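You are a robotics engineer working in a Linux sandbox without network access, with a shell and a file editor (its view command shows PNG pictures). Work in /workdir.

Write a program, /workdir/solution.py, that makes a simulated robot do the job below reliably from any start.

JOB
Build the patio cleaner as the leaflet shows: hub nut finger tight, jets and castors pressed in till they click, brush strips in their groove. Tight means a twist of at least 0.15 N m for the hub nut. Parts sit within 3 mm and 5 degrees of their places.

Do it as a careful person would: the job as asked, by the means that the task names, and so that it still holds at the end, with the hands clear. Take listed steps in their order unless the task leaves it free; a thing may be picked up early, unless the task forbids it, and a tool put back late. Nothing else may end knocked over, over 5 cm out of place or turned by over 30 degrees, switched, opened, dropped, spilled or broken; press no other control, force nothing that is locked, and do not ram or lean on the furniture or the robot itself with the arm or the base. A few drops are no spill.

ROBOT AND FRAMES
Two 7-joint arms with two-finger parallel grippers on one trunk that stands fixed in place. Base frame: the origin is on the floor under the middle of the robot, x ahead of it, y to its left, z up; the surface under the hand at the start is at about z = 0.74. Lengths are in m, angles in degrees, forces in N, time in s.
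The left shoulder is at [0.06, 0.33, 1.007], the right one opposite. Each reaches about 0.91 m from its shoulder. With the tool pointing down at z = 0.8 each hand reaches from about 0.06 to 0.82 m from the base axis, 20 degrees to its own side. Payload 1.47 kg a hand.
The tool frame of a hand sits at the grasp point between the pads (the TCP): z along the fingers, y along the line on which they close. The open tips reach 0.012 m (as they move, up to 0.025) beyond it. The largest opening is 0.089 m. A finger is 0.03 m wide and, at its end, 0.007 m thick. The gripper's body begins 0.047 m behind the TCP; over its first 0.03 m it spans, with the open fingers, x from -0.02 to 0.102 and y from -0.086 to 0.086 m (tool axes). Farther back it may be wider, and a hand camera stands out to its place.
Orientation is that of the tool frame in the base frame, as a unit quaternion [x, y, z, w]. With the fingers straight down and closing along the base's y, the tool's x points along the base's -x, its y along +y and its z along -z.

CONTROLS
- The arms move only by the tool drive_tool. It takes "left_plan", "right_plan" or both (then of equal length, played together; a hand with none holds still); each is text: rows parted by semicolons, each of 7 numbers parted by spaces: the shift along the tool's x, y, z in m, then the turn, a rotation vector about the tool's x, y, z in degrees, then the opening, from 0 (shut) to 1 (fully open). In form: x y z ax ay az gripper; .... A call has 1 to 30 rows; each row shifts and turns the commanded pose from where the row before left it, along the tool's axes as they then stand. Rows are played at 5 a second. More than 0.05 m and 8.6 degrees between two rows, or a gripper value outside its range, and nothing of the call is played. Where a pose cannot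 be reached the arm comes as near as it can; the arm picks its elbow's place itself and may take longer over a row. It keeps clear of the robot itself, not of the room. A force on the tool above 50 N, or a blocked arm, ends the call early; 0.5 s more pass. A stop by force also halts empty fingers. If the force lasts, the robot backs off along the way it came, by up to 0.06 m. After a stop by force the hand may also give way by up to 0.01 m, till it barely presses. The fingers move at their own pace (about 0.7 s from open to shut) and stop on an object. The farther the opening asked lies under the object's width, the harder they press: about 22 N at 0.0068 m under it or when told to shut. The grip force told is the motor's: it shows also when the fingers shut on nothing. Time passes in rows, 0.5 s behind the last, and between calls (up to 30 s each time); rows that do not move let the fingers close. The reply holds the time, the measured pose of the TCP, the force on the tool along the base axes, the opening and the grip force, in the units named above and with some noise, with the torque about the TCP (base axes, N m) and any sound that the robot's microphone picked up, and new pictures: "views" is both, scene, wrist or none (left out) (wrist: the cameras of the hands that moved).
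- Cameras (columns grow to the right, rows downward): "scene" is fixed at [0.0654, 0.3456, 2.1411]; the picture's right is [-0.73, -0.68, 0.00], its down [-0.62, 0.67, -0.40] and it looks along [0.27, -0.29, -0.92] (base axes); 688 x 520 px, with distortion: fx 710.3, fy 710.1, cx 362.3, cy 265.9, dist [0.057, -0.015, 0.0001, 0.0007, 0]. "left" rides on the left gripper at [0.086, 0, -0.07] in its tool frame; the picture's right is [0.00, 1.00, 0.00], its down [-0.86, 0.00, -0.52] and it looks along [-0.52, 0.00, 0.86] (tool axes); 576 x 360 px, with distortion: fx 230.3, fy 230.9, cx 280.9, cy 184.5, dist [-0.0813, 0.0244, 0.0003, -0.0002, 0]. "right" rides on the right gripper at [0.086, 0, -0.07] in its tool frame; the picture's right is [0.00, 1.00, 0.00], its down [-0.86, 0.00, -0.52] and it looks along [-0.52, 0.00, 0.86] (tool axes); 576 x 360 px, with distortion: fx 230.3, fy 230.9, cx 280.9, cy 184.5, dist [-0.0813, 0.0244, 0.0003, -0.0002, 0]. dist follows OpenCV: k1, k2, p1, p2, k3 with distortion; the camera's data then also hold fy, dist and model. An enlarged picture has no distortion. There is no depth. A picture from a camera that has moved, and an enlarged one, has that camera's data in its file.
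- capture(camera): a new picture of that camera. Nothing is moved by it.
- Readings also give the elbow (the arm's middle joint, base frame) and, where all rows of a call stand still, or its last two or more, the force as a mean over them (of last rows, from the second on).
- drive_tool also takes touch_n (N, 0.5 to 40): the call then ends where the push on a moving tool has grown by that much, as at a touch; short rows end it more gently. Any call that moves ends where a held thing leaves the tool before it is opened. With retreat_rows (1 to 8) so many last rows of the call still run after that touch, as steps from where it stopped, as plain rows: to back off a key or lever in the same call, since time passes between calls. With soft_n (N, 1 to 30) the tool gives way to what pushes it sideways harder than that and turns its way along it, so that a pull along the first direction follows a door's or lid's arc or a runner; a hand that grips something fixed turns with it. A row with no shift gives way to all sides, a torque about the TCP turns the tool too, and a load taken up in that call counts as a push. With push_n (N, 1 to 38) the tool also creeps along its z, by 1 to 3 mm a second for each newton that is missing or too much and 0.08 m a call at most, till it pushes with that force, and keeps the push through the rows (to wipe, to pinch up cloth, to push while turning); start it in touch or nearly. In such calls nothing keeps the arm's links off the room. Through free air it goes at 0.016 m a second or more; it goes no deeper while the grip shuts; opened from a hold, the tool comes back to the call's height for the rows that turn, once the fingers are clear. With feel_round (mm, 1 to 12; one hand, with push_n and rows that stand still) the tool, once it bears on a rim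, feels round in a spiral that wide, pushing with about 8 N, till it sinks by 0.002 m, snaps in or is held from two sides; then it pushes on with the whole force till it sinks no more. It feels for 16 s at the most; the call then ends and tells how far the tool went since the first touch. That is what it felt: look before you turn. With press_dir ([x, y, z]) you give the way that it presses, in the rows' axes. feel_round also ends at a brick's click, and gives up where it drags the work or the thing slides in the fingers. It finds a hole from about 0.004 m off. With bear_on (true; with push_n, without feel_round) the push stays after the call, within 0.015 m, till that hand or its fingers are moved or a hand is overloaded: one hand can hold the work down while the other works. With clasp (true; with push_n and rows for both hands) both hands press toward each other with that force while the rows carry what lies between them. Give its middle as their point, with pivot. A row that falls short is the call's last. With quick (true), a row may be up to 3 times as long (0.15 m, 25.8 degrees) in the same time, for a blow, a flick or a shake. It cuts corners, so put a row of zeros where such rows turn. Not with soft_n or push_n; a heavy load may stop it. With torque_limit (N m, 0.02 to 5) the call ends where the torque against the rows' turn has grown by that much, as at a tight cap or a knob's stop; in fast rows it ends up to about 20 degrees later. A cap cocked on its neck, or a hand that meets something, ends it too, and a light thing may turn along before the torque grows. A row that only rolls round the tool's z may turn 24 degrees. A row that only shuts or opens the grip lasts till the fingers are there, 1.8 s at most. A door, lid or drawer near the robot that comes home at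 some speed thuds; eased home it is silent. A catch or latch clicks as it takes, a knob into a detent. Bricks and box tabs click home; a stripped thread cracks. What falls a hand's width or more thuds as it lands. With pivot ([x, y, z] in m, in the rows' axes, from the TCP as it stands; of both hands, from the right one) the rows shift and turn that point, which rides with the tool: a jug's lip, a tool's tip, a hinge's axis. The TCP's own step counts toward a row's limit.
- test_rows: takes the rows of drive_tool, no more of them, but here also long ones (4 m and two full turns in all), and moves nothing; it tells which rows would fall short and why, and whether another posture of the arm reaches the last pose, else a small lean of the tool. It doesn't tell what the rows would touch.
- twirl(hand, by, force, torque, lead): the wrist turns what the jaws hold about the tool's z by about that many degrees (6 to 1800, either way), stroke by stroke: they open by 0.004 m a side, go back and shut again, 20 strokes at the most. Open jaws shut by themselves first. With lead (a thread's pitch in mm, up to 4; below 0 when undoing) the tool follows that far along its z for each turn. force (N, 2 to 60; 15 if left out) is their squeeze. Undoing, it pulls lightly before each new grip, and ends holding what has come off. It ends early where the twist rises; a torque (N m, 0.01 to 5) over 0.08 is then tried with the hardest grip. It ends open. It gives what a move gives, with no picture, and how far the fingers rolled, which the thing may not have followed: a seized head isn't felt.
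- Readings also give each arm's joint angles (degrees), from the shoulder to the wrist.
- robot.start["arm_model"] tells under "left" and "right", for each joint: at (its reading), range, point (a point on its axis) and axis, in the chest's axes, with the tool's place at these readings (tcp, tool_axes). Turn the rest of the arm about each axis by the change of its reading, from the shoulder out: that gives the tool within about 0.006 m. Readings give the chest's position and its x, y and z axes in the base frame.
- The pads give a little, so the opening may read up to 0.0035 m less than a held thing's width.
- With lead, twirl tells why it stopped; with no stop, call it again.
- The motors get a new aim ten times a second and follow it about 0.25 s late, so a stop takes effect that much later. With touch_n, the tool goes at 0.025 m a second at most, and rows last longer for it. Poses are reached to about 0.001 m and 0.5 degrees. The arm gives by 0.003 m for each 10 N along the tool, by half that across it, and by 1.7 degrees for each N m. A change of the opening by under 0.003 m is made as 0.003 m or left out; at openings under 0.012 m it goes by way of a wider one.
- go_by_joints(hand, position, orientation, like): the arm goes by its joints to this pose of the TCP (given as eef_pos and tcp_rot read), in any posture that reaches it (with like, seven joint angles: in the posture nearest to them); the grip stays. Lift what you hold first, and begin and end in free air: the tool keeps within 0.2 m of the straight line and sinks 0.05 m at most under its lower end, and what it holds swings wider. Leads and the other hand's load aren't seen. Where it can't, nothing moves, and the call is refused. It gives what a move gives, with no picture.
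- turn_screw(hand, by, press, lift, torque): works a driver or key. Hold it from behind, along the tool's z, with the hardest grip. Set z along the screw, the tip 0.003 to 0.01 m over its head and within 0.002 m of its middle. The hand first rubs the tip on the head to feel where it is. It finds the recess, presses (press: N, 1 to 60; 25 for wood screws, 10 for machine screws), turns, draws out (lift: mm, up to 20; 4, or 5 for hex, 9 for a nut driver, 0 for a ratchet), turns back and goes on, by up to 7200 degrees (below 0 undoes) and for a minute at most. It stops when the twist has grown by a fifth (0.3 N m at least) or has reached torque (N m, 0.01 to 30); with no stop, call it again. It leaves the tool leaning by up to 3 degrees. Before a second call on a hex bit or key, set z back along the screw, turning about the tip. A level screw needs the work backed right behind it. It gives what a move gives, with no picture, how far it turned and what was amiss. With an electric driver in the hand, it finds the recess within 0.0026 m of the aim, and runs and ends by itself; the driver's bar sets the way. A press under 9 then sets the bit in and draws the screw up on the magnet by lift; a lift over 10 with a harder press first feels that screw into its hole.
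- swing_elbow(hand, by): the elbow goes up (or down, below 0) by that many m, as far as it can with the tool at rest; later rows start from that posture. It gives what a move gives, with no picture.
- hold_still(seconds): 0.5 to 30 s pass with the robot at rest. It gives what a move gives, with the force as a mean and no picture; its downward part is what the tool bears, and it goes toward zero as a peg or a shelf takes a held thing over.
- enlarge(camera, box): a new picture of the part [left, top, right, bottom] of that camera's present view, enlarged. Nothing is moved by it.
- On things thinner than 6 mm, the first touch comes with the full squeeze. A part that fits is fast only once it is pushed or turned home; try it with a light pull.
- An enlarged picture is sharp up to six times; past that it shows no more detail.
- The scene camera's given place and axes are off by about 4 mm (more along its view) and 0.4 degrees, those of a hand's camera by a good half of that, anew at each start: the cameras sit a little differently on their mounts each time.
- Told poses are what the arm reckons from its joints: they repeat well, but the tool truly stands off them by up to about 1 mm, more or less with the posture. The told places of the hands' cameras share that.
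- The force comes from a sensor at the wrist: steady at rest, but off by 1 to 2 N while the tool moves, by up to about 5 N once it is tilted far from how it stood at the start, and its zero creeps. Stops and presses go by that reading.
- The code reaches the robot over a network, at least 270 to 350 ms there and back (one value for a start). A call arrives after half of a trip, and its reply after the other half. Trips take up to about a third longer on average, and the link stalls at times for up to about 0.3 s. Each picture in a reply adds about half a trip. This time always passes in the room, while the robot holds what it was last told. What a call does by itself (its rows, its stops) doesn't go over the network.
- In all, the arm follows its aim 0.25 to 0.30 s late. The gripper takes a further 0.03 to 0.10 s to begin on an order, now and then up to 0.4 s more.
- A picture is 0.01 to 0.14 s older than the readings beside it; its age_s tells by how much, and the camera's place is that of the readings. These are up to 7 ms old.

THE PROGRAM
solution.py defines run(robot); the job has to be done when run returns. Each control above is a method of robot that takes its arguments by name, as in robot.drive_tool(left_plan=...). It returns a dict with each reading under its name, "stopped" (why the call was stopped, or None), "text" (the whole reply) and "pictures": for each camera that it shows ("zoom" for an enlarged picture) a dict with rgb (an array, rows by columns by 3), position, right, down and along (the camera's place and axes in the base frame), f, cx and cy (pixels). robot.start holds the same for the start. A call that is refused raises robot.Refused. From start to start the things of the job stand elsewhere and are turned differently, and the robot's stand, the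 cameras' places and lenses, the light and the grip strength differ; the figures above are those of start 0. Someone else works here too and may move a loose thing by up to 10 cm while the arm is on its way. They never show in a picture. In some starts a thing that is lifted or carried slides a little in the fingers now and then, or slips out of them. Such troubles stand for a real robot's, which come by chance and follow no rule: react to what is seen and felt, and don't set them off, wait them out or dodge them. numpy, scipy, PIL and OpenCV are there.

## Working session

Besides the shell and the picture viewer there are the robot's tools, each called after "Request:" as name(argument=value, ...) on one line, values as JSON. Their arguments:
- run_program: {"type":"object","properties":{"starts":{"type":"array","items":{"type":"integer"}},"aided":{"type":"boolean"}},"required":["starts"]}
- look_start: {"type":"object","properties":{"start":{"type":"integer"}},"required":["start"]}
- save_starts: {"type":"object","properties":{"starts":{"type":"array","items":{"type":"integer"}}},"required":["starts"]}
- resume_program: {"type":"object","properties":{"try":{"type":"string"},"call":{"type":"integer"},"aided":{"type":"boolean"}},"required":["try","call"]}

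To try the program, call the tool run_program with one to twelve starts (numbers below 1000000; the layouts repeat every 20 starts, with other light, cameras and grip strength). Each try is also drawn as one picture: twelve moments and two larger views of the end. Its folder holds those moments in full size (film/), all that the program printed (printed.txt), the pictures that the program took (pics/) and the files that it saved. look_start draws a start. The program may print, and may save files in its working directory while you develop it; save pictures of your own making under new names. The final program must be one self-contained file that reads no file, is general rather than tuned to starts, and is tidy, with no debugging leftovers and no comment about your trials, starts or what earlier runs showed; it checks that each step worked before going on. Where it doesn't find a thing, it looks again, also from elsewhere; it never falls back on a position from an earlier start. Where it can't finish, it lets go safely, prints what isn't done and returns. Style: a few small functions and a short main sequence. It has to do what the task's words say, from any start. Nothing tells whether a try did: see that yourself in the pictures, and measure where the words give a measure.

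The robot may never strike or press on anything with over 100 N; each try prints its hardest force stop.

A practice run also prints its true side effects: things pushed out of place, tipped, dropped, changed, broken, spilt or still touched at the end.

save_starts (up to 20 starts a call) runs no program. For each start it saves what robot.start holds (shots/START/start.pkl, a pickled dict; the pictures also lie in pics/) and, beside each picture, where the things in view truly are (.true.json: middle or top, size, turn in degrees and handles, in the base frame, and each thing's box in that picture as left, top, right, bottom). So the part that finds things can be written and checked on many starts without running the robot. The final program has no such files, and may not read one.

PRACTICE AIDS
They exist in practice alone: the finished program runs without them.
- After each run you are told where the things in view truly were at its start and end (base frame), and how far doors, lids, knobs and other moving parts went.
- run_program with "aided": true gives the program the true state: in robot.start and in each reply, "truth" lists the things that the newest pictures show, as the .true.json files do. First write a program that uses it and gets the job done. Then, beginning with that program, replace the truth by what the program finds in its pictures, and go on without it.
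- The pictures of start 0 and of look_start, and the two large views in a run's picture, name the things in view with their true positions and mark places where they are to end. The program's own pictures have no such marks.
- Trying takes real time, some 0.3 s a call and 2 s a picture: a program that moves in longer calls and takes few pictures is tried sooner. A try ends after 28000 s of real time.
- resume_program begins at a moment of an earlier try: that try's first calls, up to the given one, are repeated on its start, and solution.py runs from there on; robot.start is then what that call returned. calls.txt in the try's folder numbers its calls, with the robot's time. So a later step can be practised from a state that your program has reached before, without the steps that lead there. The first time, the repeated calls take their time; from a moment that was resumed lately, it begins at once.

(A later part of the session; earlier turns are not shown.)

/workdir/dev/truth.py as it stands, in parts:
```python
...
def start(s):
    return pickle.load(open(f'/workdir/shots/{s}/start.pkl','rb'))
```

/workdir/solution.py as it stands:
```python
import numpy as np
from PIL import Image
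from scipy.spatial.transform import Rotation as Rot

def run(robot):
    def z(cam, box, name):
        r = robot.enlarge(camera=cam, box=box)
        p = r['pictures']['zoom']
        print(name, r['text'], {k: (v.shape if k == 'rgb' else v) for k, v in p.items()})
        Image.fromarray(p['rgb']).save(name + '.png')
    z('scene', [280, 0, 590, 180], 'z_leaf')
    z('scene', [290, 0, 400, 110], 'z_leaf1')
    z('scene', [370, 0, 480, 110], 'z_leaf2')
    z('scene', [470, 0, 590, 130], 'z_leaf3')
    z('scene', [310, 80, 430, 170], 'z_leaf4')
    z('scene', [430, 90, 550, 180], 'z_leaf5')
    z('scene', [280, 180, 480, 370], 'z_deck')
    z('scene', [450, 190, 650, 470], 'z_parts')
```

View /workdir/pics/leaf.png

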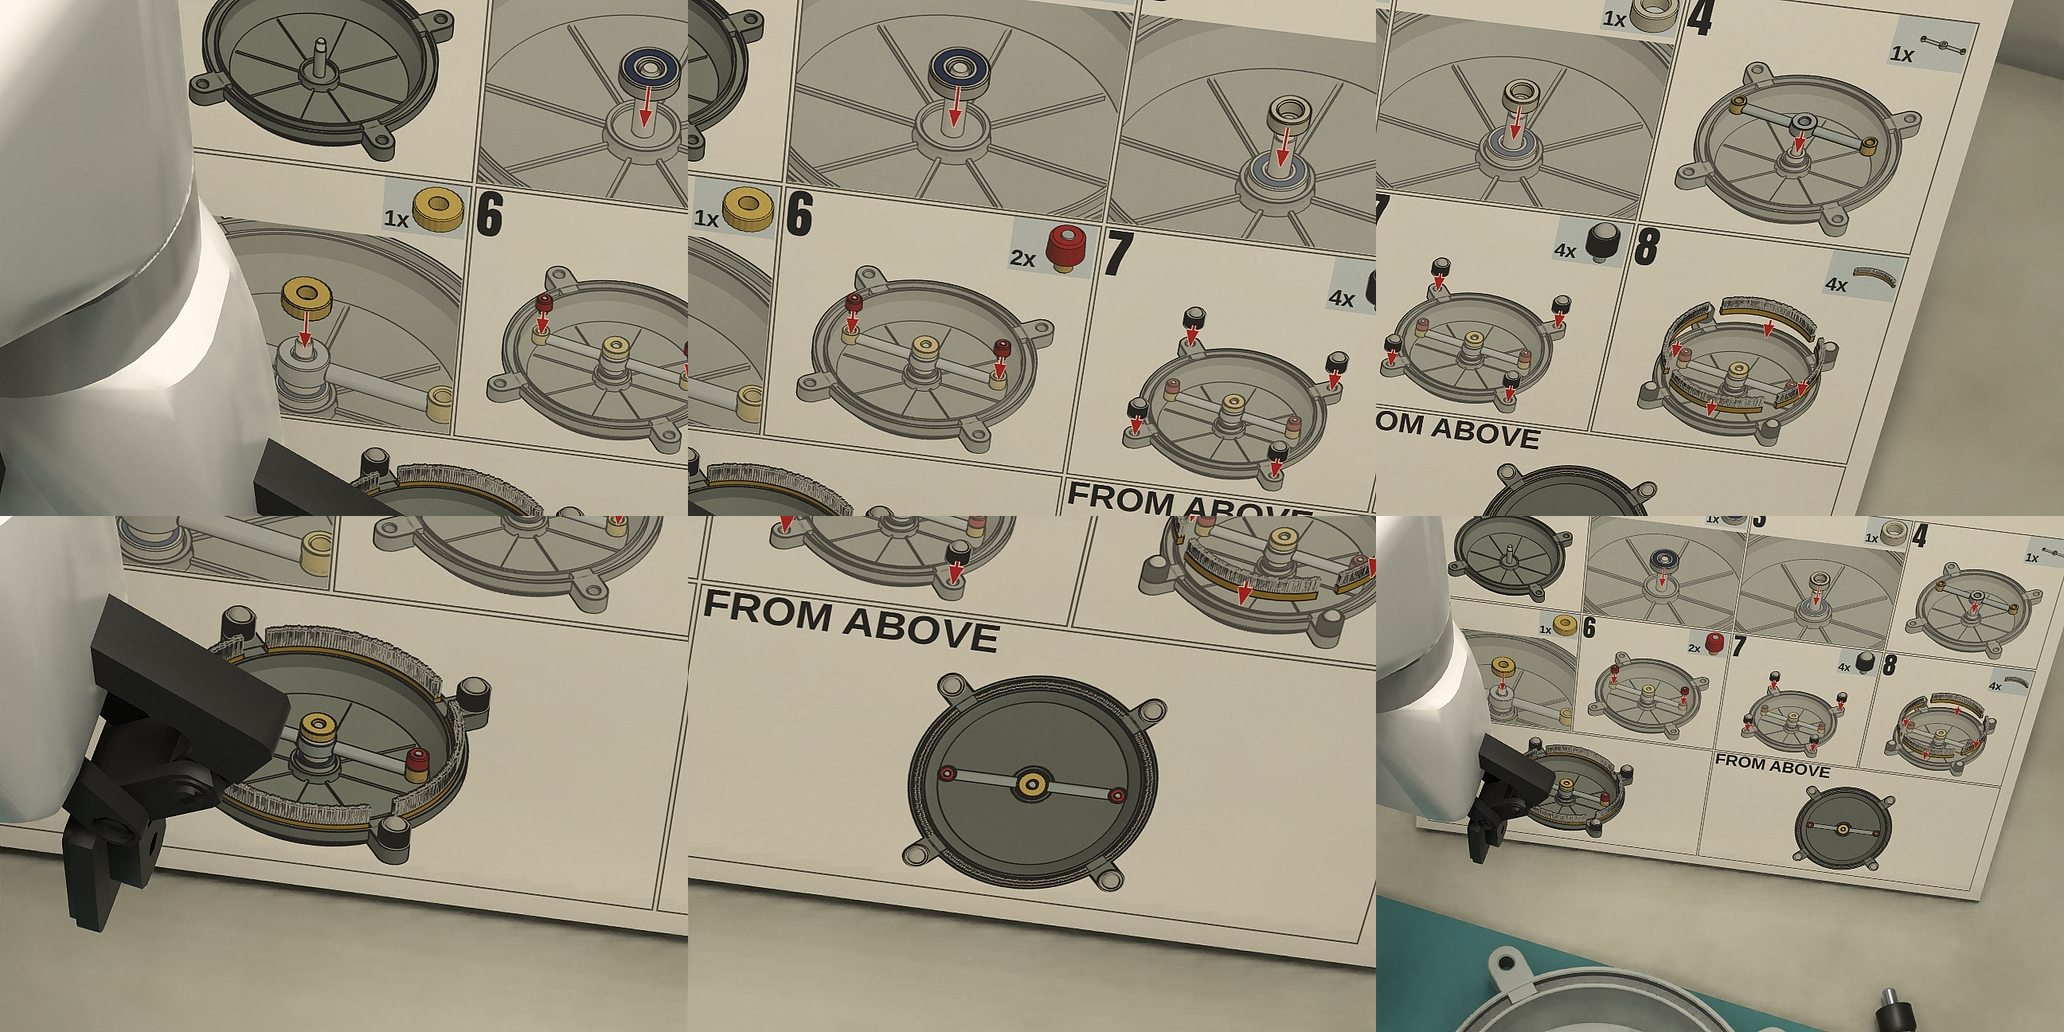

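View /workdir/pics/parts.png

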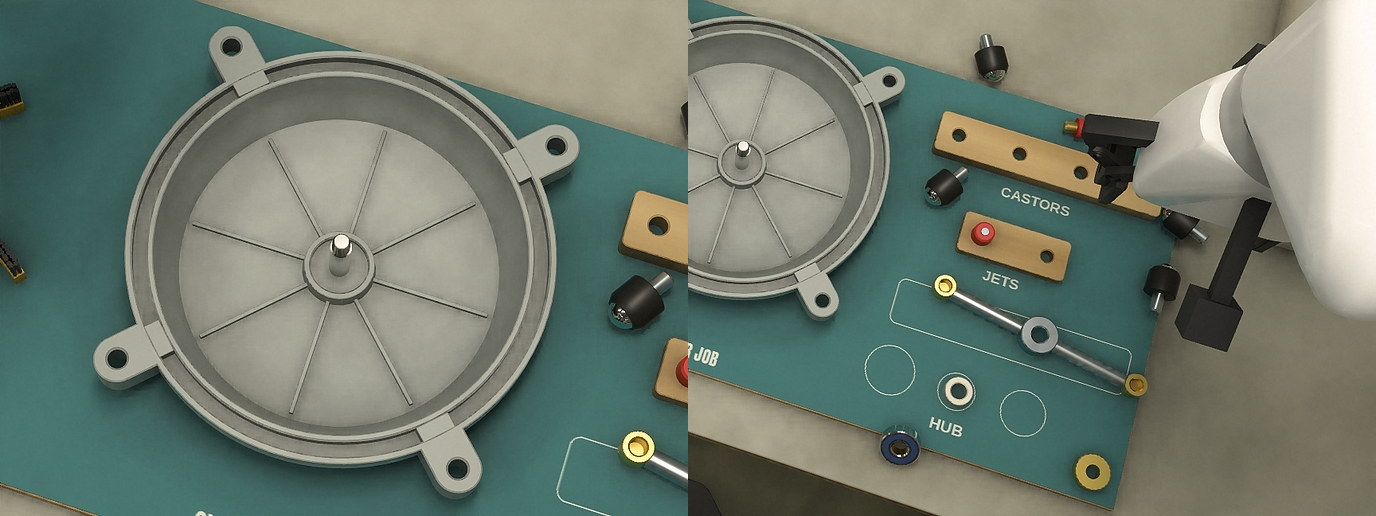

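```bash
cd /workdir; cat > dev/lib0.py <<'E'
import numpy as np, cv2, pickle
from PIL import Image
from scipy.spatial.transform import Rotation as Rot
np.set_printoptions(precision=4, suppress=True, linewidth=200)

def down_R(yaw, tilt=0.0):
    """tool z down, tool x at azimuth yaw; tilt>0 lowers the camera side"""
    c, s = np.cos(np.radians(yaw)), np.sin(np.radians(yaw))
    R = np.array([[c, s, 0], [s, -c, 0], [0, 0, -1.0]])
    return R @ Rot.from_euler('y', -tilt, degrees=True).as_matrix()

class Hand:
    def __init__(s, robot, side):
        s.r, s.side = robot, side
        s.take(robot.start); s.open = s.w / 0.089
    def take(s, r):
        s.last = r
        s.p = np.array(r[s.side + '_eef_pos']); s.R = Rot.from_quat(r[s.side + '_tcp_rot']).as_matrix()
        s.w = r[s.side + '_grip_width']; s.F = np.array(r[s.side + '_ft_force']); s.T = np.array(r[s.side + '_torque'])
        s.q = np.array(r[s.side + '_joint angles']); s.g = r[s.side + '_gripper_force']
        return r
    def show(s, tag=''):
        extra = [l for l in s.last['text'].split('\n') if not l.startswith(('left_', 'right_', 'chest', 't:'))]
        print(tag, 't', s.last['t'], 'p', s.p, 'z', s.R[:, 2], 'yaw %.1f' % np.degrees(np.arctan2(s.R[1, 0], s.R[0, 0])), 'w', s.w, 'g', s.g, 'F', s.F, 'T', s.T, 'q', s.q, s.last['stopped'], extra)
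    def rows(s, p, R, step=0.04, ang=8.0):
        p = np.array(p, float)
        rv = Rot.from_matrix(s.R.T @ R).as_rotvec()
        n = int(max(1, np.ceil(np.linalg.norm(p - s.p) / step), np.ceil(np.degrees(np.linalg.norm(rv)) / ang)))
        out = []
        for i in range(n):
            Ri = s.R @ Rot.from_rotvec(rv * i / n).as_matrix()
            out.append([*(Ri.T @ (p - s.p) / n), *np.degrees(rv / n), s.open])
        return out
    def drive(s, rows, **kw):
        for i in range(0, len(rows), 30):
            txt = '; '.join(' '.join('%.5f' % v for v in r) for r in rows[i:i + 30])
            s.take(s.r.drive_tool(**{s.side + '_plan': txt}, **kw))
            if s.last['stopped']: break
        return s.last
    def go(s, p, R=None, step=0.04, ang=8.0, **kw):
        return s.drive(s.rows(p, s.R if R is None else R, step, ang), **kw)
    def jump(s, p, R, **kw):
        return s.take(s.r.go_by_joints(hand=s.side, position=[float(v) for v in p], orientation=[float(v) for v in Rot.from_matrix(R).as_quat()], **kw))
    def grip(s, width, n=1):
        s.open = float(np.clip(width / 0.089, 0, 1))
        return s.drive([[0] * 6 + [s.open]] * n)
    def still(s, n=3, **kw):
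        return s.drive([[0] * 6 + [s.open]] * n, **kw)

def project(c, P):
    d = np.atleast_2d(P) - c['position']
    z = d @ c['along']; x = d @ c['right'] / z; y = d @ c['down'] / z
    if 'dist' in c:
        k1, k2, p1, p2, k3 = c['dist']; r2 = x * x + y * y; g = 1 + k1 * r2 + k2 * r2 * r2
        x, y = x * g + 2 * p1 * x * y + p2 * (r2 + 2 * x * x), y * g + p1 * (r2 + 2 * y * y) + 2 * p2 * x * y
    return np.stack([c['f'] * x + c['cx'], c.get('fy', c['f']) * y + c['cy']], -1)

def cam_now(robot, hand):
    c = dict(robot.start['pictures'][hand.side])
    c['position'] = hand.p + hand.R @ [0.086, 0, -0.07]
    c['right'] = hand.R @ [0, 1, 0]; c['down'] = hand.R @ [-0.856, 0, -0.5165]; c['along'] = hand.R @ [-0.5165, 0, 0.856]
    return c

def save(name, pic, hand=None):
    Image.fromarray(pic['rgb']).save(name + '.png')
    d = dict(pic)
    if hand: d['tp'], d['tR'], d['w'] = hand.p, hand.R, hand.w
    pickle.dump(d, open(name + '.pkl', 'wb'))

def zoom(robot, hand, P, k, name):
    """hand: Hand or 'scene'"""
    c = robot.start['pictures']['scene'] if hand == 'scene' else cam_now(robot, hand)
    H, W = c['rgb'].shape[:2]
    u, v = project(c, P)[0]; w, h = W / k / 2, H / k / 2
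    u = np.clip(u, w, W - w); v = np.clip(v, h, H - h)
    r = robot.enlarge(camera='scene' if hand == 'scene' else hand.side, box=[int(u - w), int(v - h), int(u + w), int(v + h)])
    save(name, r['pictures']['zoom'], None if hand == 'scene' else hand)
    return r
E
cat > dev/mk.sh <<'E'
#!/bin/bash
# usage: mk.sh lib exp  -> solution.py
cat "$@" > /workdir/solution.py; python3 -m py_compile /workdir/solution.py
E
chmod +x dev/mk.sh
cat > dev/mont.py <<'E'
import sys,glob
from PIL import Image, ImageDraw
def mont(files,out,cols=3,scale=1.0):
    ims=[Image.open(f).convert('RGB') for f in files]
    w=int(max(i.width for i in ims)*scale); h=int(max(i.height for i in ims)*scale)
    rows=(len(ims)+cols-1)//cols
    M=Image.new('RGB',(w*cols,h*rows))
    for k,(i,f) in enumerate(zip(ims,files)):
        i=i.resize((int(i.width*scale),int(i.height*scale)),Image.LANCZOS)
        ImageDraw.Draw(i).text((3,3),f.split('/')[-1][:-4],fill=(255,255,0))
        M.paste(i,((k%cols)*w,(k//cols)*h))
    M.save(out)
if __name__=='__main__':
    mont(sys.argv[4:],sys.argv[1],int(sys.argv[2]),float(sys.argv[3]))
E
cat > dev/e1.py <<'E'

def run(robot):
    L, Rt = Hand(robot, 'left'), Hand(robot, 'right')
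    D = np.array([0.545, 0.05, 0.75])
    # gripper outline against the scene camera
    L.go([0.45, 0.33, 1.0], down_R(180)); L.show('L')
    zoom(robot, 'scene', L.p + [0, 0, 0.04], 2, 'a_gripL')
    L.go([0.45, 0.33, 1.0], down_R(90)); L.show('L')
    zoom(robot, 'scene', L.p + [0, 0, 0.04], 2, 'a_gripL90')
    L.grip(0.026); L.show('L')
    zoom(robot, 'scene', L.p + [0, 0, 0.04], 2, 'a_gripL90c')
    save('a_fing26', robot.capture(camera='left')['pictures']['left'], L)
    L.go([0.45, 0.33, 1.0], down_R(180)); L.show('L')
    zoom(robot, 'scene', L.p + [0, 0, 0.04], 2, 'a_gripLc')
    L.grip(0.089)
    def look(H, P, yaw, h, k, name, back=0.03):
        R = down_R(yaw)
        H.go(np.array(P) + [0, 0, h] - R[:, 0] * back, R); H.show(name)
        zoom(robot, H, P, k, name)
    look(Rt, D + [0, 0, 0.03], 180, 0.09, 4, 'b_spindle', -0.03)
    look(Rt, D + [0, 0, 0.03], 180, 0.2, 1.5, 'b_deck', 0.07)
    look(Rt, D + [-0.1, -0.1, 0.058], 180, 0.06, 4, 'b_lug')
    look(Rt, D + [-0.027, -0.158, 0.014], 150, 0.1, 5, 'c_castor')
    look(Rt, D + [-0.007, -0.29, 0.009], 150, 0.06, 5, 'c_jet')
    look(Rt, D + [-0.125, -0.165, 0.005], 180, 0.06, 5, 'c_bearing', 0)
    look(Rt, D + [-0.155, -0.216, 0.005], 180, 0.06, 5, 'c_nut', 0)
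    look(Rt, D + [-0.106, -0.321, 0.005], 180, 0.06, 5, 'c_sleeve', 0)
    look(Rt, D + [-0.068, -0.25, 0.008], 180, 0.06, 5, 'c_hub', 0)
    look(Rt, D + [-0.068, -0.334, 0.008], 180, 0.06, 5, 'c_barend', 0)
    look(Rt, D + [0.05, -0.26, 0.008], 180, 0.12, 1.5, 'c_racks', 0.03)
    look(L, D + [-0.05, 0.24, 0.016], 180, 0.1, 2, 'c_strip', 0)
    look(L, D + [-0.05, 0.24+0.06, 0.016], 120, 0.07, 4, 'c_strip2', 0)
E
dev/mk.sh dev/lib0.py dev/e1.py
```

```text
(no output)
```

Request:
run_program(starts=[7])

```text
start 7: the program ran to its end; ended at 44 s after 36 calls; force stops 0; side effects: none; picture: runs/003_start7/film.png
truly, at the start (base frame, m): ball bearing middle [0.42, -0.115, 0.755], turned -90.0 degrees; nylon sleeve middle [0.439, -0.271, 0.755], turned -1.0 degrees; spray bar middle [0.477, -0.2, 0.758], turned -90.0 degrees; brush strip middle [0.389, 0.3, 0.764], turned 124.0 degrees; brush strip middle [0.495, 0.29, 0.766], turned -90.0 degrees; brush strip middle [0.557, 0.29, 0.766], turned -90.0 degrees; brush strip middle [0.618, 0.369, 0.766], turned 95.0 degrees; hub nut middle [0.39, -0.166, 0.757], turned 53.0 degrees; water jet middle [0.67, -0.134, 0.759], turned 42.0 degrees; water jet middle [0.538, -0.24, 0.759], turned -163.0 degrees; ball castor middle [0.704, -0.001, 0.753], turned -7.0 degrees; ball castor middle [0.518, -0.108, 0.764], turned 177.0 degrees; ball castor middle [0.667, -0.203, 0.763], turned -152.0 degrees; ball castor middle [0.669, -0.282, 0.763], turned -176.0 degrees; cleaner deck middle [0.545, 0.05, 0.779], turned -90.0 degrees; cleaner job board middle [0.525, 0.05, 0.754], turned -90.0 degrees
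truly, at the end (base frame, m): ball bearing middle [0.42, -0.115, 0.755], turned -90.0 degrees; nylon sleeve middle [0.439, -0.271, 0.755], turned -1.0 degrees; spray bar middle [0.477, -0.2, 0.758], turned -90.0 degrees; brush strip middle [0.389, 0.3, 0.764], turned 124.0 degrees; brush strip middle [0.495, 0.29, 0.766], turned -90.0 degrees; brush strip middle [0.557, 0.29, 0.766], turned -90.0 degrees; brush strip middle [0.618, 0.369, 0.766], turned 95.0 degrees; hub nut middle [0.39, -0.166, 0.757], turned 53.0 degrees; water jet middle [0.67, -0.134, 0.759], turned 42.0 degrees; water jet middle [0.538, -0.24, 0.759], turned -163.0 degrees; ball castor middle [0.704, -0.001, 0.753], turned -7.0 degrees; ball castor middle [0.518, -0.108, 0.764], turned 177.0 degrees; ball castor middle [0.667, -0.203, 0.763], turned -152.0 degrees; ball castor middle [0.669, -0.282, 0.763], turned -176.0 degrees; cleaner deck middle [0.545, 0.05, 0.779], turned -90.0 degrees; cleaner job board middle [0.525, 0.05, 0.754], turned -90.0 degrees
l's z of: [340.0, -30.0]"]
c_jet t 25.3 p [ 0.5638 -0.2537  0.8199] z [ 0.0058 -0.0016 -1.    ] yaw 150.0 w 0.0889 g 0.0 F [-0.3  0.7  0.1] T [-0.09 -0.05 -0.01] q [  60.2   31.7  -55.7  117.    34.9   49.1 -165.5] None ["right joints allow a turn about the tool's z of: [360.0, -20.0]"]
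c_bearing t 27.7 p [ 0.4197 -0.1158  0.8147] z [-0.002 -0.002 -1.   ] yaw 180.0 w 0.0889 g 0.1 F [-0.1 -0.1 -0.2] T [-0.01 -0.02  0.  ] q [  86.     9.5  -54.7  138.4   12.9   37.  -158.8] None ["right joints allow a turn about the tool's z of: [360.0, -20.0]"]
c_nut t 29.6 p [ 0.3905 -0.1662  0.815 ] z [-0.     0.002 -1.   ] yaw -179.9 w 0.0889 g 0.0 F [ 0.2 -0.1 -0.4] T [-0.02  0.04  0.01] q [  84.9   -5.8  -59.4  148.9   -8.8   34.3 -147.2] None ["right joints allow a turn about the tool's z of: [320.0, -60.0]"]
c_sleeve t 32.0 p [ 0.4392 -0.2714  0.8158] z [ 0.002  0.002 -1.   ] yaw -179.9 w 0.0889 g 0.1 F [0.  0.4 0.1] T [-0.05  0.    0.  ] q [  84.    -2.5  -75.6  146.    -4.    34.6 -168.4] None ["right joints allow a turn about the tool's z of: [340.0, -50.0]"]
c_hub t 34.2 p [ 0.4768 -0.1998  0.817 ] z [-0.004  0.    -1.   ] yaw 179.9 w 0.0889 g 0.2 F [0.5 0.  0.1] T [0.01 0.04 0.  ] q [  71.5   13.7  -54.   134.3   17.7   39.  -175.6] None ["right joints allow a turn about the tool's z of: [360.0, 0.0]"]
c_barend t 36.3 p [ 0.4773 -0.284   0.8193] z [ 0.006 -0.004 -1.   ] yaw -180.0 w 0.0889 g 0.2 F [ 0.   0.2 -0.2] T [-0.02  0.01  0.01] q [  26.3    5.   -19.8  138.7    2.4   36.3 -175.4] None ["right joints allow a turn about the tool's z of: [360.0, 0.0]"]
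c_racks t 38.8 p [ 0.6251 -0.2099  0.8764] z [-0.004  0.004 -1.   ] yaw 179.9 w 0.0889 g 0.1 F [-0.2  0.5 -0.2] T [-0.07 -0.05  0.  ] q [  24.3   26.4  -14.6   97.9    7.9   56.9 -173.1] None ["right joints allow a turn about the tool's z of: [360.0, 0.0]"]
c_strip t 41.0 p [0.4952 0.2903 0.8671] z [ 0.002  0.002 -1.   ] yaw 179.9 w 0.0889 g 0.1 F [-0.1  0.2  0.2] T [-0.05 -0.02  0.  ] q [ 112.5  -97.1  -70.2  125.2  -84.5  110.2 -122.6] None ["left joints allow a turn about the tool's z of: [50.0, -300.0]"]
c_strip2 t 43.8 p [0.4949 0.336  0.8421] z [ 0.0003 -0.0045 -1.    ] yaw 133.6 w 0.0889 g 0.1 F [0.1 0.5 0. ] T [-0.06  0.02  0.  ] q [ 104.4  -97.3  -74.2  127.   -86.2  106.8 -175.4] None ['left hand out of reach, approached as far as the arm can: row 7 (row 7: joint 7 at its end (1 is at the shoulder); short by 0.007 m and 6.0 degrees)', "left joints allow a turn about the tool's z of: [0.0, -350.0]"]
```

```bash
cd /workdir; d=$(ls -d runs/* | tail -1); echo $d; cut -c1-260 $d/printed.txt; python3 dev/mont.py pics/a.png 3 1 $d/a_*.png;  python3 dev/mont.py pics/b.png 3 1 $d/[bc]_*.png
```

```text
runs/003_start7
L t 1.3 p [0.4499 0.329  1.0004] z [ 0.002 -0.004 -1.   ] yaw 179.9 w 0.0889 g 0.1 F [-0.5  0.  -0.2] T [-0.01 -0.06  0.  ] q [  67.9  -33.7  -55.9  126.9  -28.1   75.3 -155.4] None ["left joints allow a turn about the tool's z of: [50.0, -350.0]"]
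L t 4.8 p [0.4507 0.3308 1.    ] z [ 0.0004  0.0045 -1.    ] yaw 117.8 w 0.0889 g 0.0 F [-0.2  0.4  0.1] T [-0.06 -0.02  0.01] q [ 139.8 -113.3  -27.3  118.2  -85.1  155.2 -175.5] None ['left hand out of reach, approached as far as the arm can: row 9 (row 9: j
L t 6.9 p [0.4503 0.3309 0.9995] z [-0.0014  0.0055 -1.    ] yaw 117.8 w 0.0255 g 0.1 F [ 0.   0.1 -0.1] T [-0.03  0.    0.01] q [ 139.7 -113.4  -27.4  118.3  -85.1  155.1 -175.4] None ["left joints allow a turn about the tool's z of: [0.0, -360.0]"]
L t 10.6 p [0.4503 0.3293 1.    ] z [-0.004 -0.    -1.   ] yaw -179.9 w 0.0255 g 0.0 F [-0.1  0.2  0. ] T [-0.04 -0.01  0.  ] q [ 120.7 -100.1  -44.3  119.3  -74.2  134.5 -117.6] None ["left joints allow a turn about the tool's z of: [60.0, -340.0]"]
b_spindle t 15.6 p [0.5159 0.0487 0.869 ] z [-0.002 -0.004 -1.   ] yaw 179.9 w 0.0889 g 0.2 F [ 0.5  0.2 -0.1] T [-0.03  0.05  0.01] q [  75.1   37.6  -45.2   92.8   29.1   62.2 -158. ] None ["right joints allow a turn about the tool's z of: [350.0, -20.0]"]
b_deck t 17.9 p [0.6136 0.0506 0.9802] z [ 0.    -0.002 -1.   ] yaw 180.0 w 0.0889 g 0.0 F [-0.2 -0.1 -0.2] T [-0.01 -0.03  0.  ] q [  50.9   51.9  -40.2   44.9   30.4   90.7 -156.2] None ["right joints allow a turn about the tool's z of: [340.0, -20.0]"]
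b_lug t 20.7 p [ 0.4753 -0.05    0.8671] z [ 0.     0.006 -1.   ] yaw 180.0 w 0.0889 g 0.1 F [ 0.   0.3 -0.1] T [-0.04 -0.01  0.  ] q [  84.    20.5  -53.5  117.9   21.4   51.4 -161.3] None ["right joints allow a turn about the tool's z of: [360.0, -20.0]"]
c_castor t 23.1 p [ 0.5444 -0.1231  0.8643] z [-0.0014  0.0024 -1.    ] yaw 150.1 w 0.0889 g 0.0 F [ 0.4  0.2 -0.1] T [-0.05  0.05  0.  ] q [  73.6   29.3  -56.7  110.9   29.8   55.8 -147.4] None ["right joints allow a turn about the tool's z of: [340.0, -30.0
c_jet t 25.3 p [ 0.5638 -0.2537  0.8199] z [ 0.0058 -0.0016 -1.    ] yaw 150.0 w 0.0889 g 0.0 F [-0.3  0.7  0.1] T [-0.09 -0.05 -0.01] q [  60.2   31.7  -55.7  117.    34.9   49.1 -165.5] None ["right joints allow a turn about the tool's z of: [360.0, -20.0]"]
c_bearing t 27.7 p [ 0.4197 -0.1158  0.8147] z [-0.002 -0.002 -1.   ] yaw 180.0 w 0.0889 g 0.1 F [-0.1 -0.1 -0.2] T [-0.01 -0.02  0.  ] q [  86.     9.5  -54.7  138.4   12.9   37.  -158.8] None ["right joints allow a turn about the tool's z of: [360.0, -20.0]"
c_nut t 29.6 p [ 0.3905 -0.1662  0.815 ] z [-0.     0.002 -1.   ] yaw -179.9 w 0.0889 g 0.0 F [ 0.2 -0.1 -0.4] T [-0.02  0.04  0.01] q [  84.9   -5.8  -59.4  148.9   -8.8   34.3 -147.2] None ["right joints allow a turn about the tool's z of: [320.0, -60.0]"]
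c_sleeve t 32.0 p [ 0.4392 -0.2714  0.8158] z [ 0.002  0.002 -1.   ] yaw -179.9 w 0.0889 g 0.1 F [0.  0.4 0.1] T [-0.05  0.    0.  ] q [  84.    -2.5  -75.6  146.    -4.    34.6 -168.4] None ["right joints allow a turn about the tool's z of: [340.0, -50.0]"]
c_hub t 34.2 p [ 0.4768 -0.1998  0.817 ] z [-0.004  0.    -1.   ] yaw 179.9 w 0.0889 g 0.2 F [0.5 0.  0.1] T [0.01 0.04 0.  ] q [  71.5   13.7  -54.   134.3   17.7   39.  -175.6] None ["right joints allow a turn about the tool's z of: [360.0, 0.0]"]
c_barend t 36.3 p [ 0.4773 -0.284   0.8193] z [ 0.006 -0.004 -1.   ] yaw -180.0 w 0.0889 g 0.2 F [ 0.   0.2 -0.2] T [-0.02  0.01  0.01] q [  26.3    5.   -19.8  138.7    2.4   36.3 -175.4] None ["right joints allow a turn about the tool's z of: [360.0, 0.0]"]
c_racks t 38.8 p [ 0.6251 -0.2099  0.8764] z [-0.004  0.004 -1.   ] yaw 179.9 w 0.0889 g 0.1 F [-0.2  0.5 -0.2] T [-0.07 -0.05  0.  ] q [  24.3   26.4  -14.6   97.9    7.9   56.9 -173.1] None ["right joints allow a turn about the tool's z of: [360.0, 0.0]"]
c_strip t 41.0 p [0.4952 0.2903 0.8671] z [ 0.002  0.002 -1.   ] yaw 179.9 w 0.0889 g 0.1 F [-0.1  0.2  0.2] T [-0.05 -0.02  0.  ] q [ 112.5  -97.1  -70.2  125.2  -84.5  110.2 -122.6] None ["left joints allow a turn about the tool's z of: [50.0, -300.0]"]
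c_strip2 t 43.8 p [0.4949 0.336  0.8421] z [ 0.0003 -0.0045 -1.    ] yaw 133.6 w 0.0889 g 0.1 F [0.1 0.5 0. ] T [-0.06  0.02  0.  ] q [ 104.4  -97.3  -74.2  127.   -86.2  106.8 -175.4] None ['left hand out of reach, approached as far as the arm can: row 7 (row
```

View /workdir/pics/a.png

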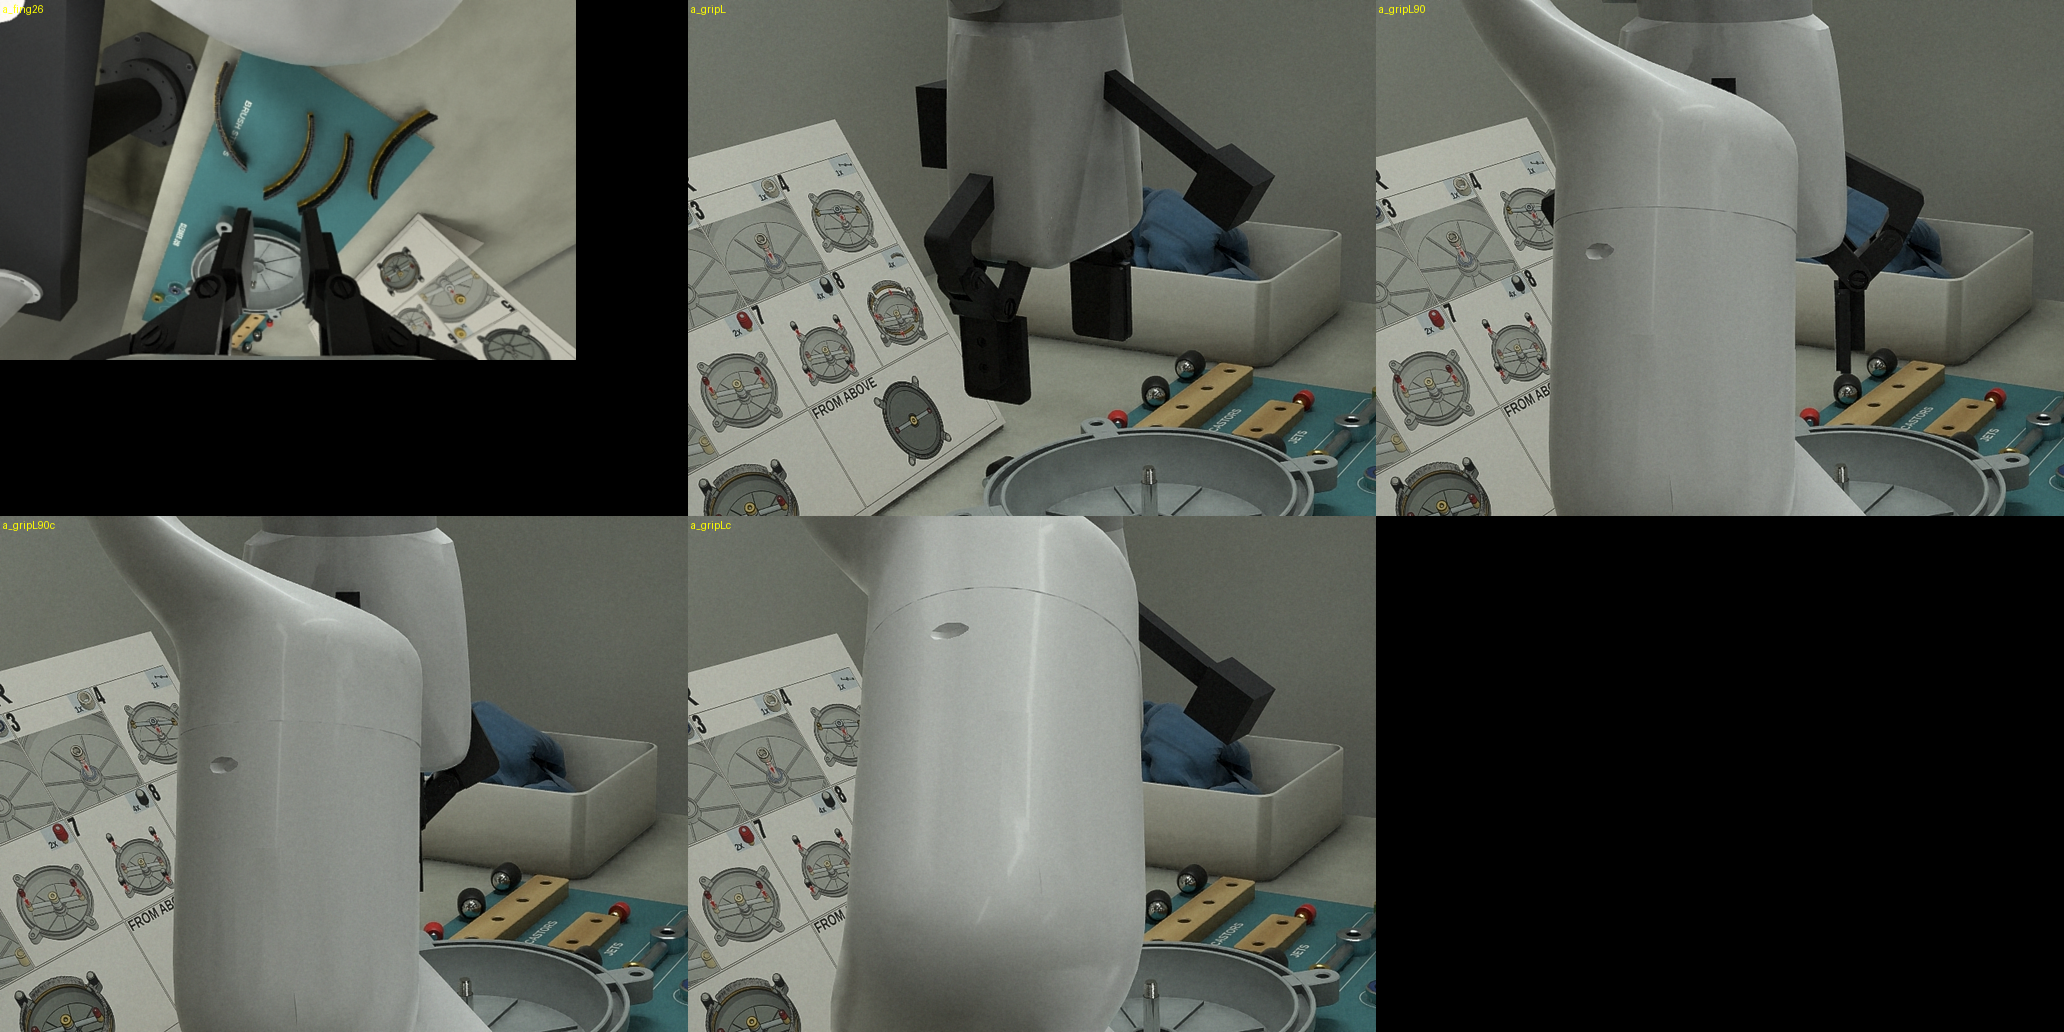

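View /workdir/pics/b.png

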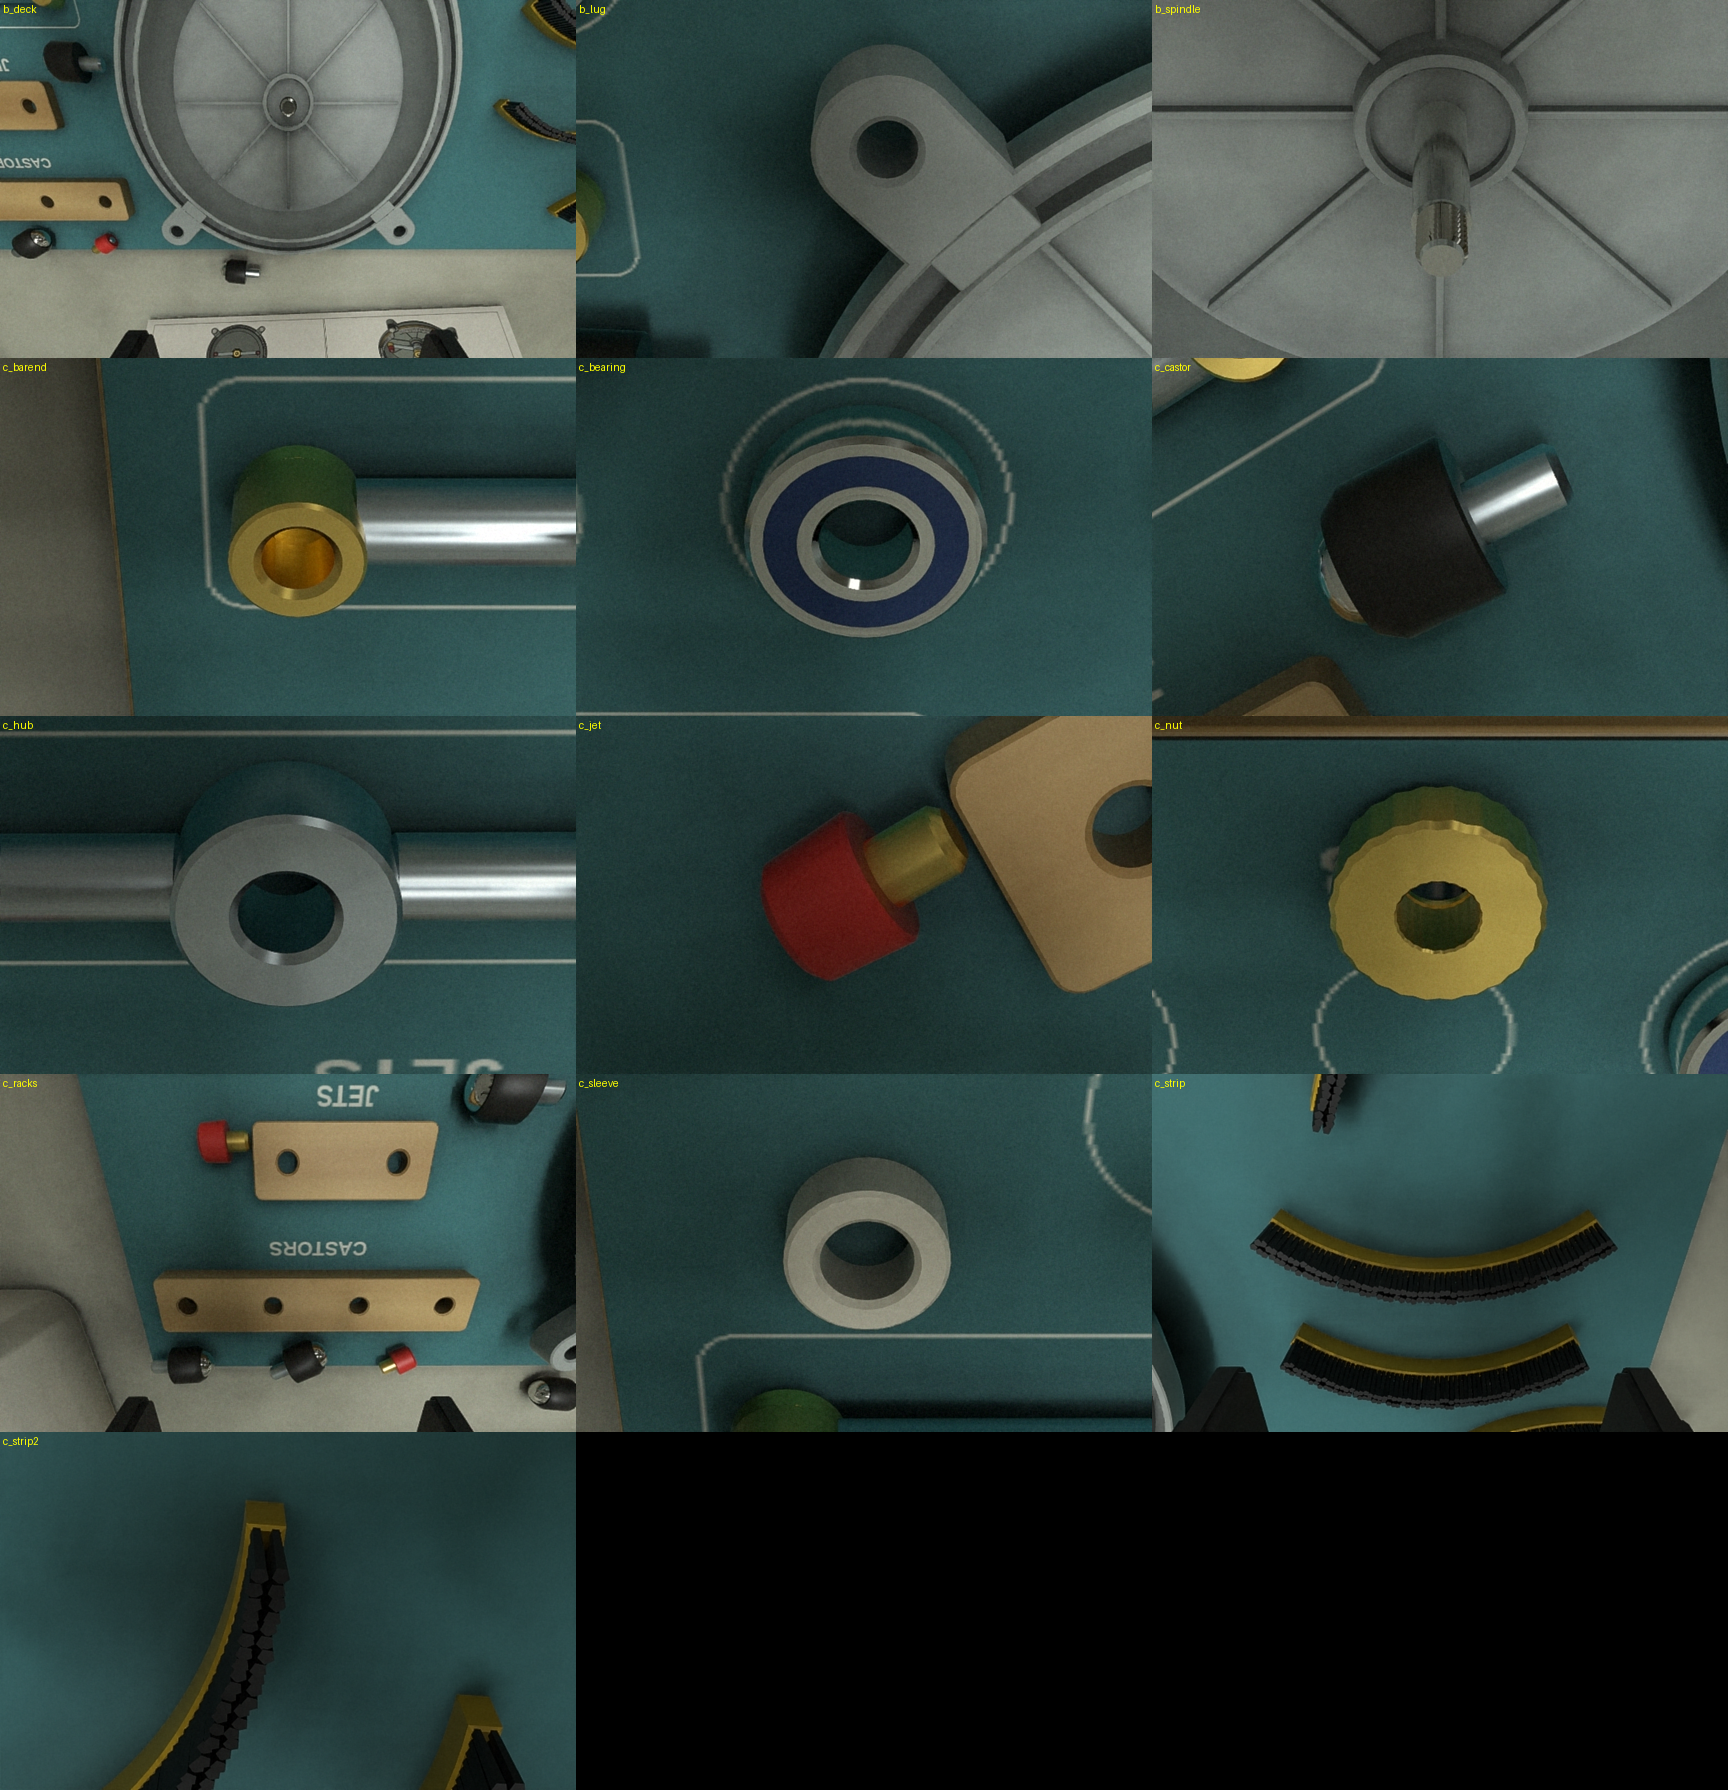

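```bash
cd /workdir; cat > dev/e2.py <<'E'

def turn_to(H, p, yaw, tilt=0):
    """goes the way round that passes through the outward direction"""
    az = lambda q: np.degrees(np.arctan2(q[1] - (0.33 if H.side == 'left' else -0.33), q[0] - 0.06))
    wrap = lambda a: (a + 180) % 360 - 180
    y0 = np.degrees(np.arctan2(H.R[1, 1], H.R[0, 1])) + 90
    y0 = az(H.p) + wrap(y0 - az(H.p)); y1 = az(p) + wrap(yaw - az(p))
    p0 = H.p.copy()
    if abs(y1 - y0) > 170:
        H.go((p0 + p) / 2, down_R((y0 + y1) / 2))
    H.go(p, down_R(y1, tilt))

def run(robot):
    L, Rt = Hand(robot, 'left'), Hand(robot, 'right')
    D = np.array([0.445, -0.05, 0.75])
    turn_to(L, np.array([0.35, 0.4, 1.0]), 0); L.show('L')
    turn_to(Rt, np.array([0.4, -0.2, 1.0]), 30); Rt.show('R')
    def look(H, P, yaw, h, ks, name, back=0.0, tilt=0):
        R = down_R(yaw)
        turn_to(H, np.array(P) + [0, 0, h] - R[:, 0] * back, yaw, tilt); H.show(name)
        for k in ks: zoom(robot, H, P, k, name + '_%d' % k)
    for yaw in (-80, 10, 100, 150):
        look(Rt, D + [0, 0, 0.04], yaw, 0.09, [4], 'sp%d' % yaw)
    look(Rt, D + [0, 0, 0.04], 100, 0.09, [4], 'spt', tilt=20)
    look(Rt, D + [0, 0, 0.04], 100, 0.09, [4], 'spu', tilt=-30)
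    for yaw in (-45, 45, 135):
        look(Rt, D + [-0.1, -0.1, 0.058], yaw, 0.05, [4], 'lug%d' % yaw)
    look(Rt, D + [0, -0.11, 0.058], -90, 0.05, [3], 'grooveA', back=0.086)
    look(Rt, D + [0, -0.11, 0.058], -90, 0.05, [3], 'grooveB')
    look(Rt, D + [0, -0.11, 0.058], 0, 0.05, [3], 'grooveC')
    look(Rt, D + [0, -0.11, 0.058], 90, 0.05, [3], 'grooveD')
    look(Rt, D + [0, -0.11, 0.03], -90, 0.03, [2], 'side', back=-0.05, tilt=20)
    Rt.go(Rt.p + [0, 0, 0.1], down_R(-90))
    look(Rt, D + [0.002, -0.205, 0.02], 0, 0.07, [6], 'jetA')
    look(Rt, D + [0.002, -0.205, 0.02], 90, 0.07, [6], 'jetB')
    look(Rt, D + [-0.179, -0.188, 0.004], 0, 0.07, [5], 'brgA')
    look(Rt, D + [-0.179, -0.188, 0.004], 90, 0.07, [5], 'brgB')
    for i in range(3):
        Rt.still(1); Rt.show('still')
    for d in (0.0003, 0.0003, 0.001, -0.001, -0.0003, 0.003):
        Rt.drive([[d, 0, 0, 0, 0, 0, 1]]); Rt.show('dx %g' % d)
    for d in (0.2, 0.2, -0.2, 1):
        Rt.drive([[0, 0, 0, d, 0, 0, 1]]); Rt.show('ax %g' % d)
    P = Rt.p + [0.05, 0.02, 0.03]; print(P)
    for i in range(4):
        Rt.go(P, down_R(70)); Rt.show('iter')
    print(robot.test_rows(right_plan='0.0 0.6 0 0 0 0 1')['text'])
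    print(robot.test_rows(right_plan='0.0 0.1 0 0 0 0 1'))
E
dev/mk.sh dev/lib0.py dev/e2.py
```

```text
(no output)
```

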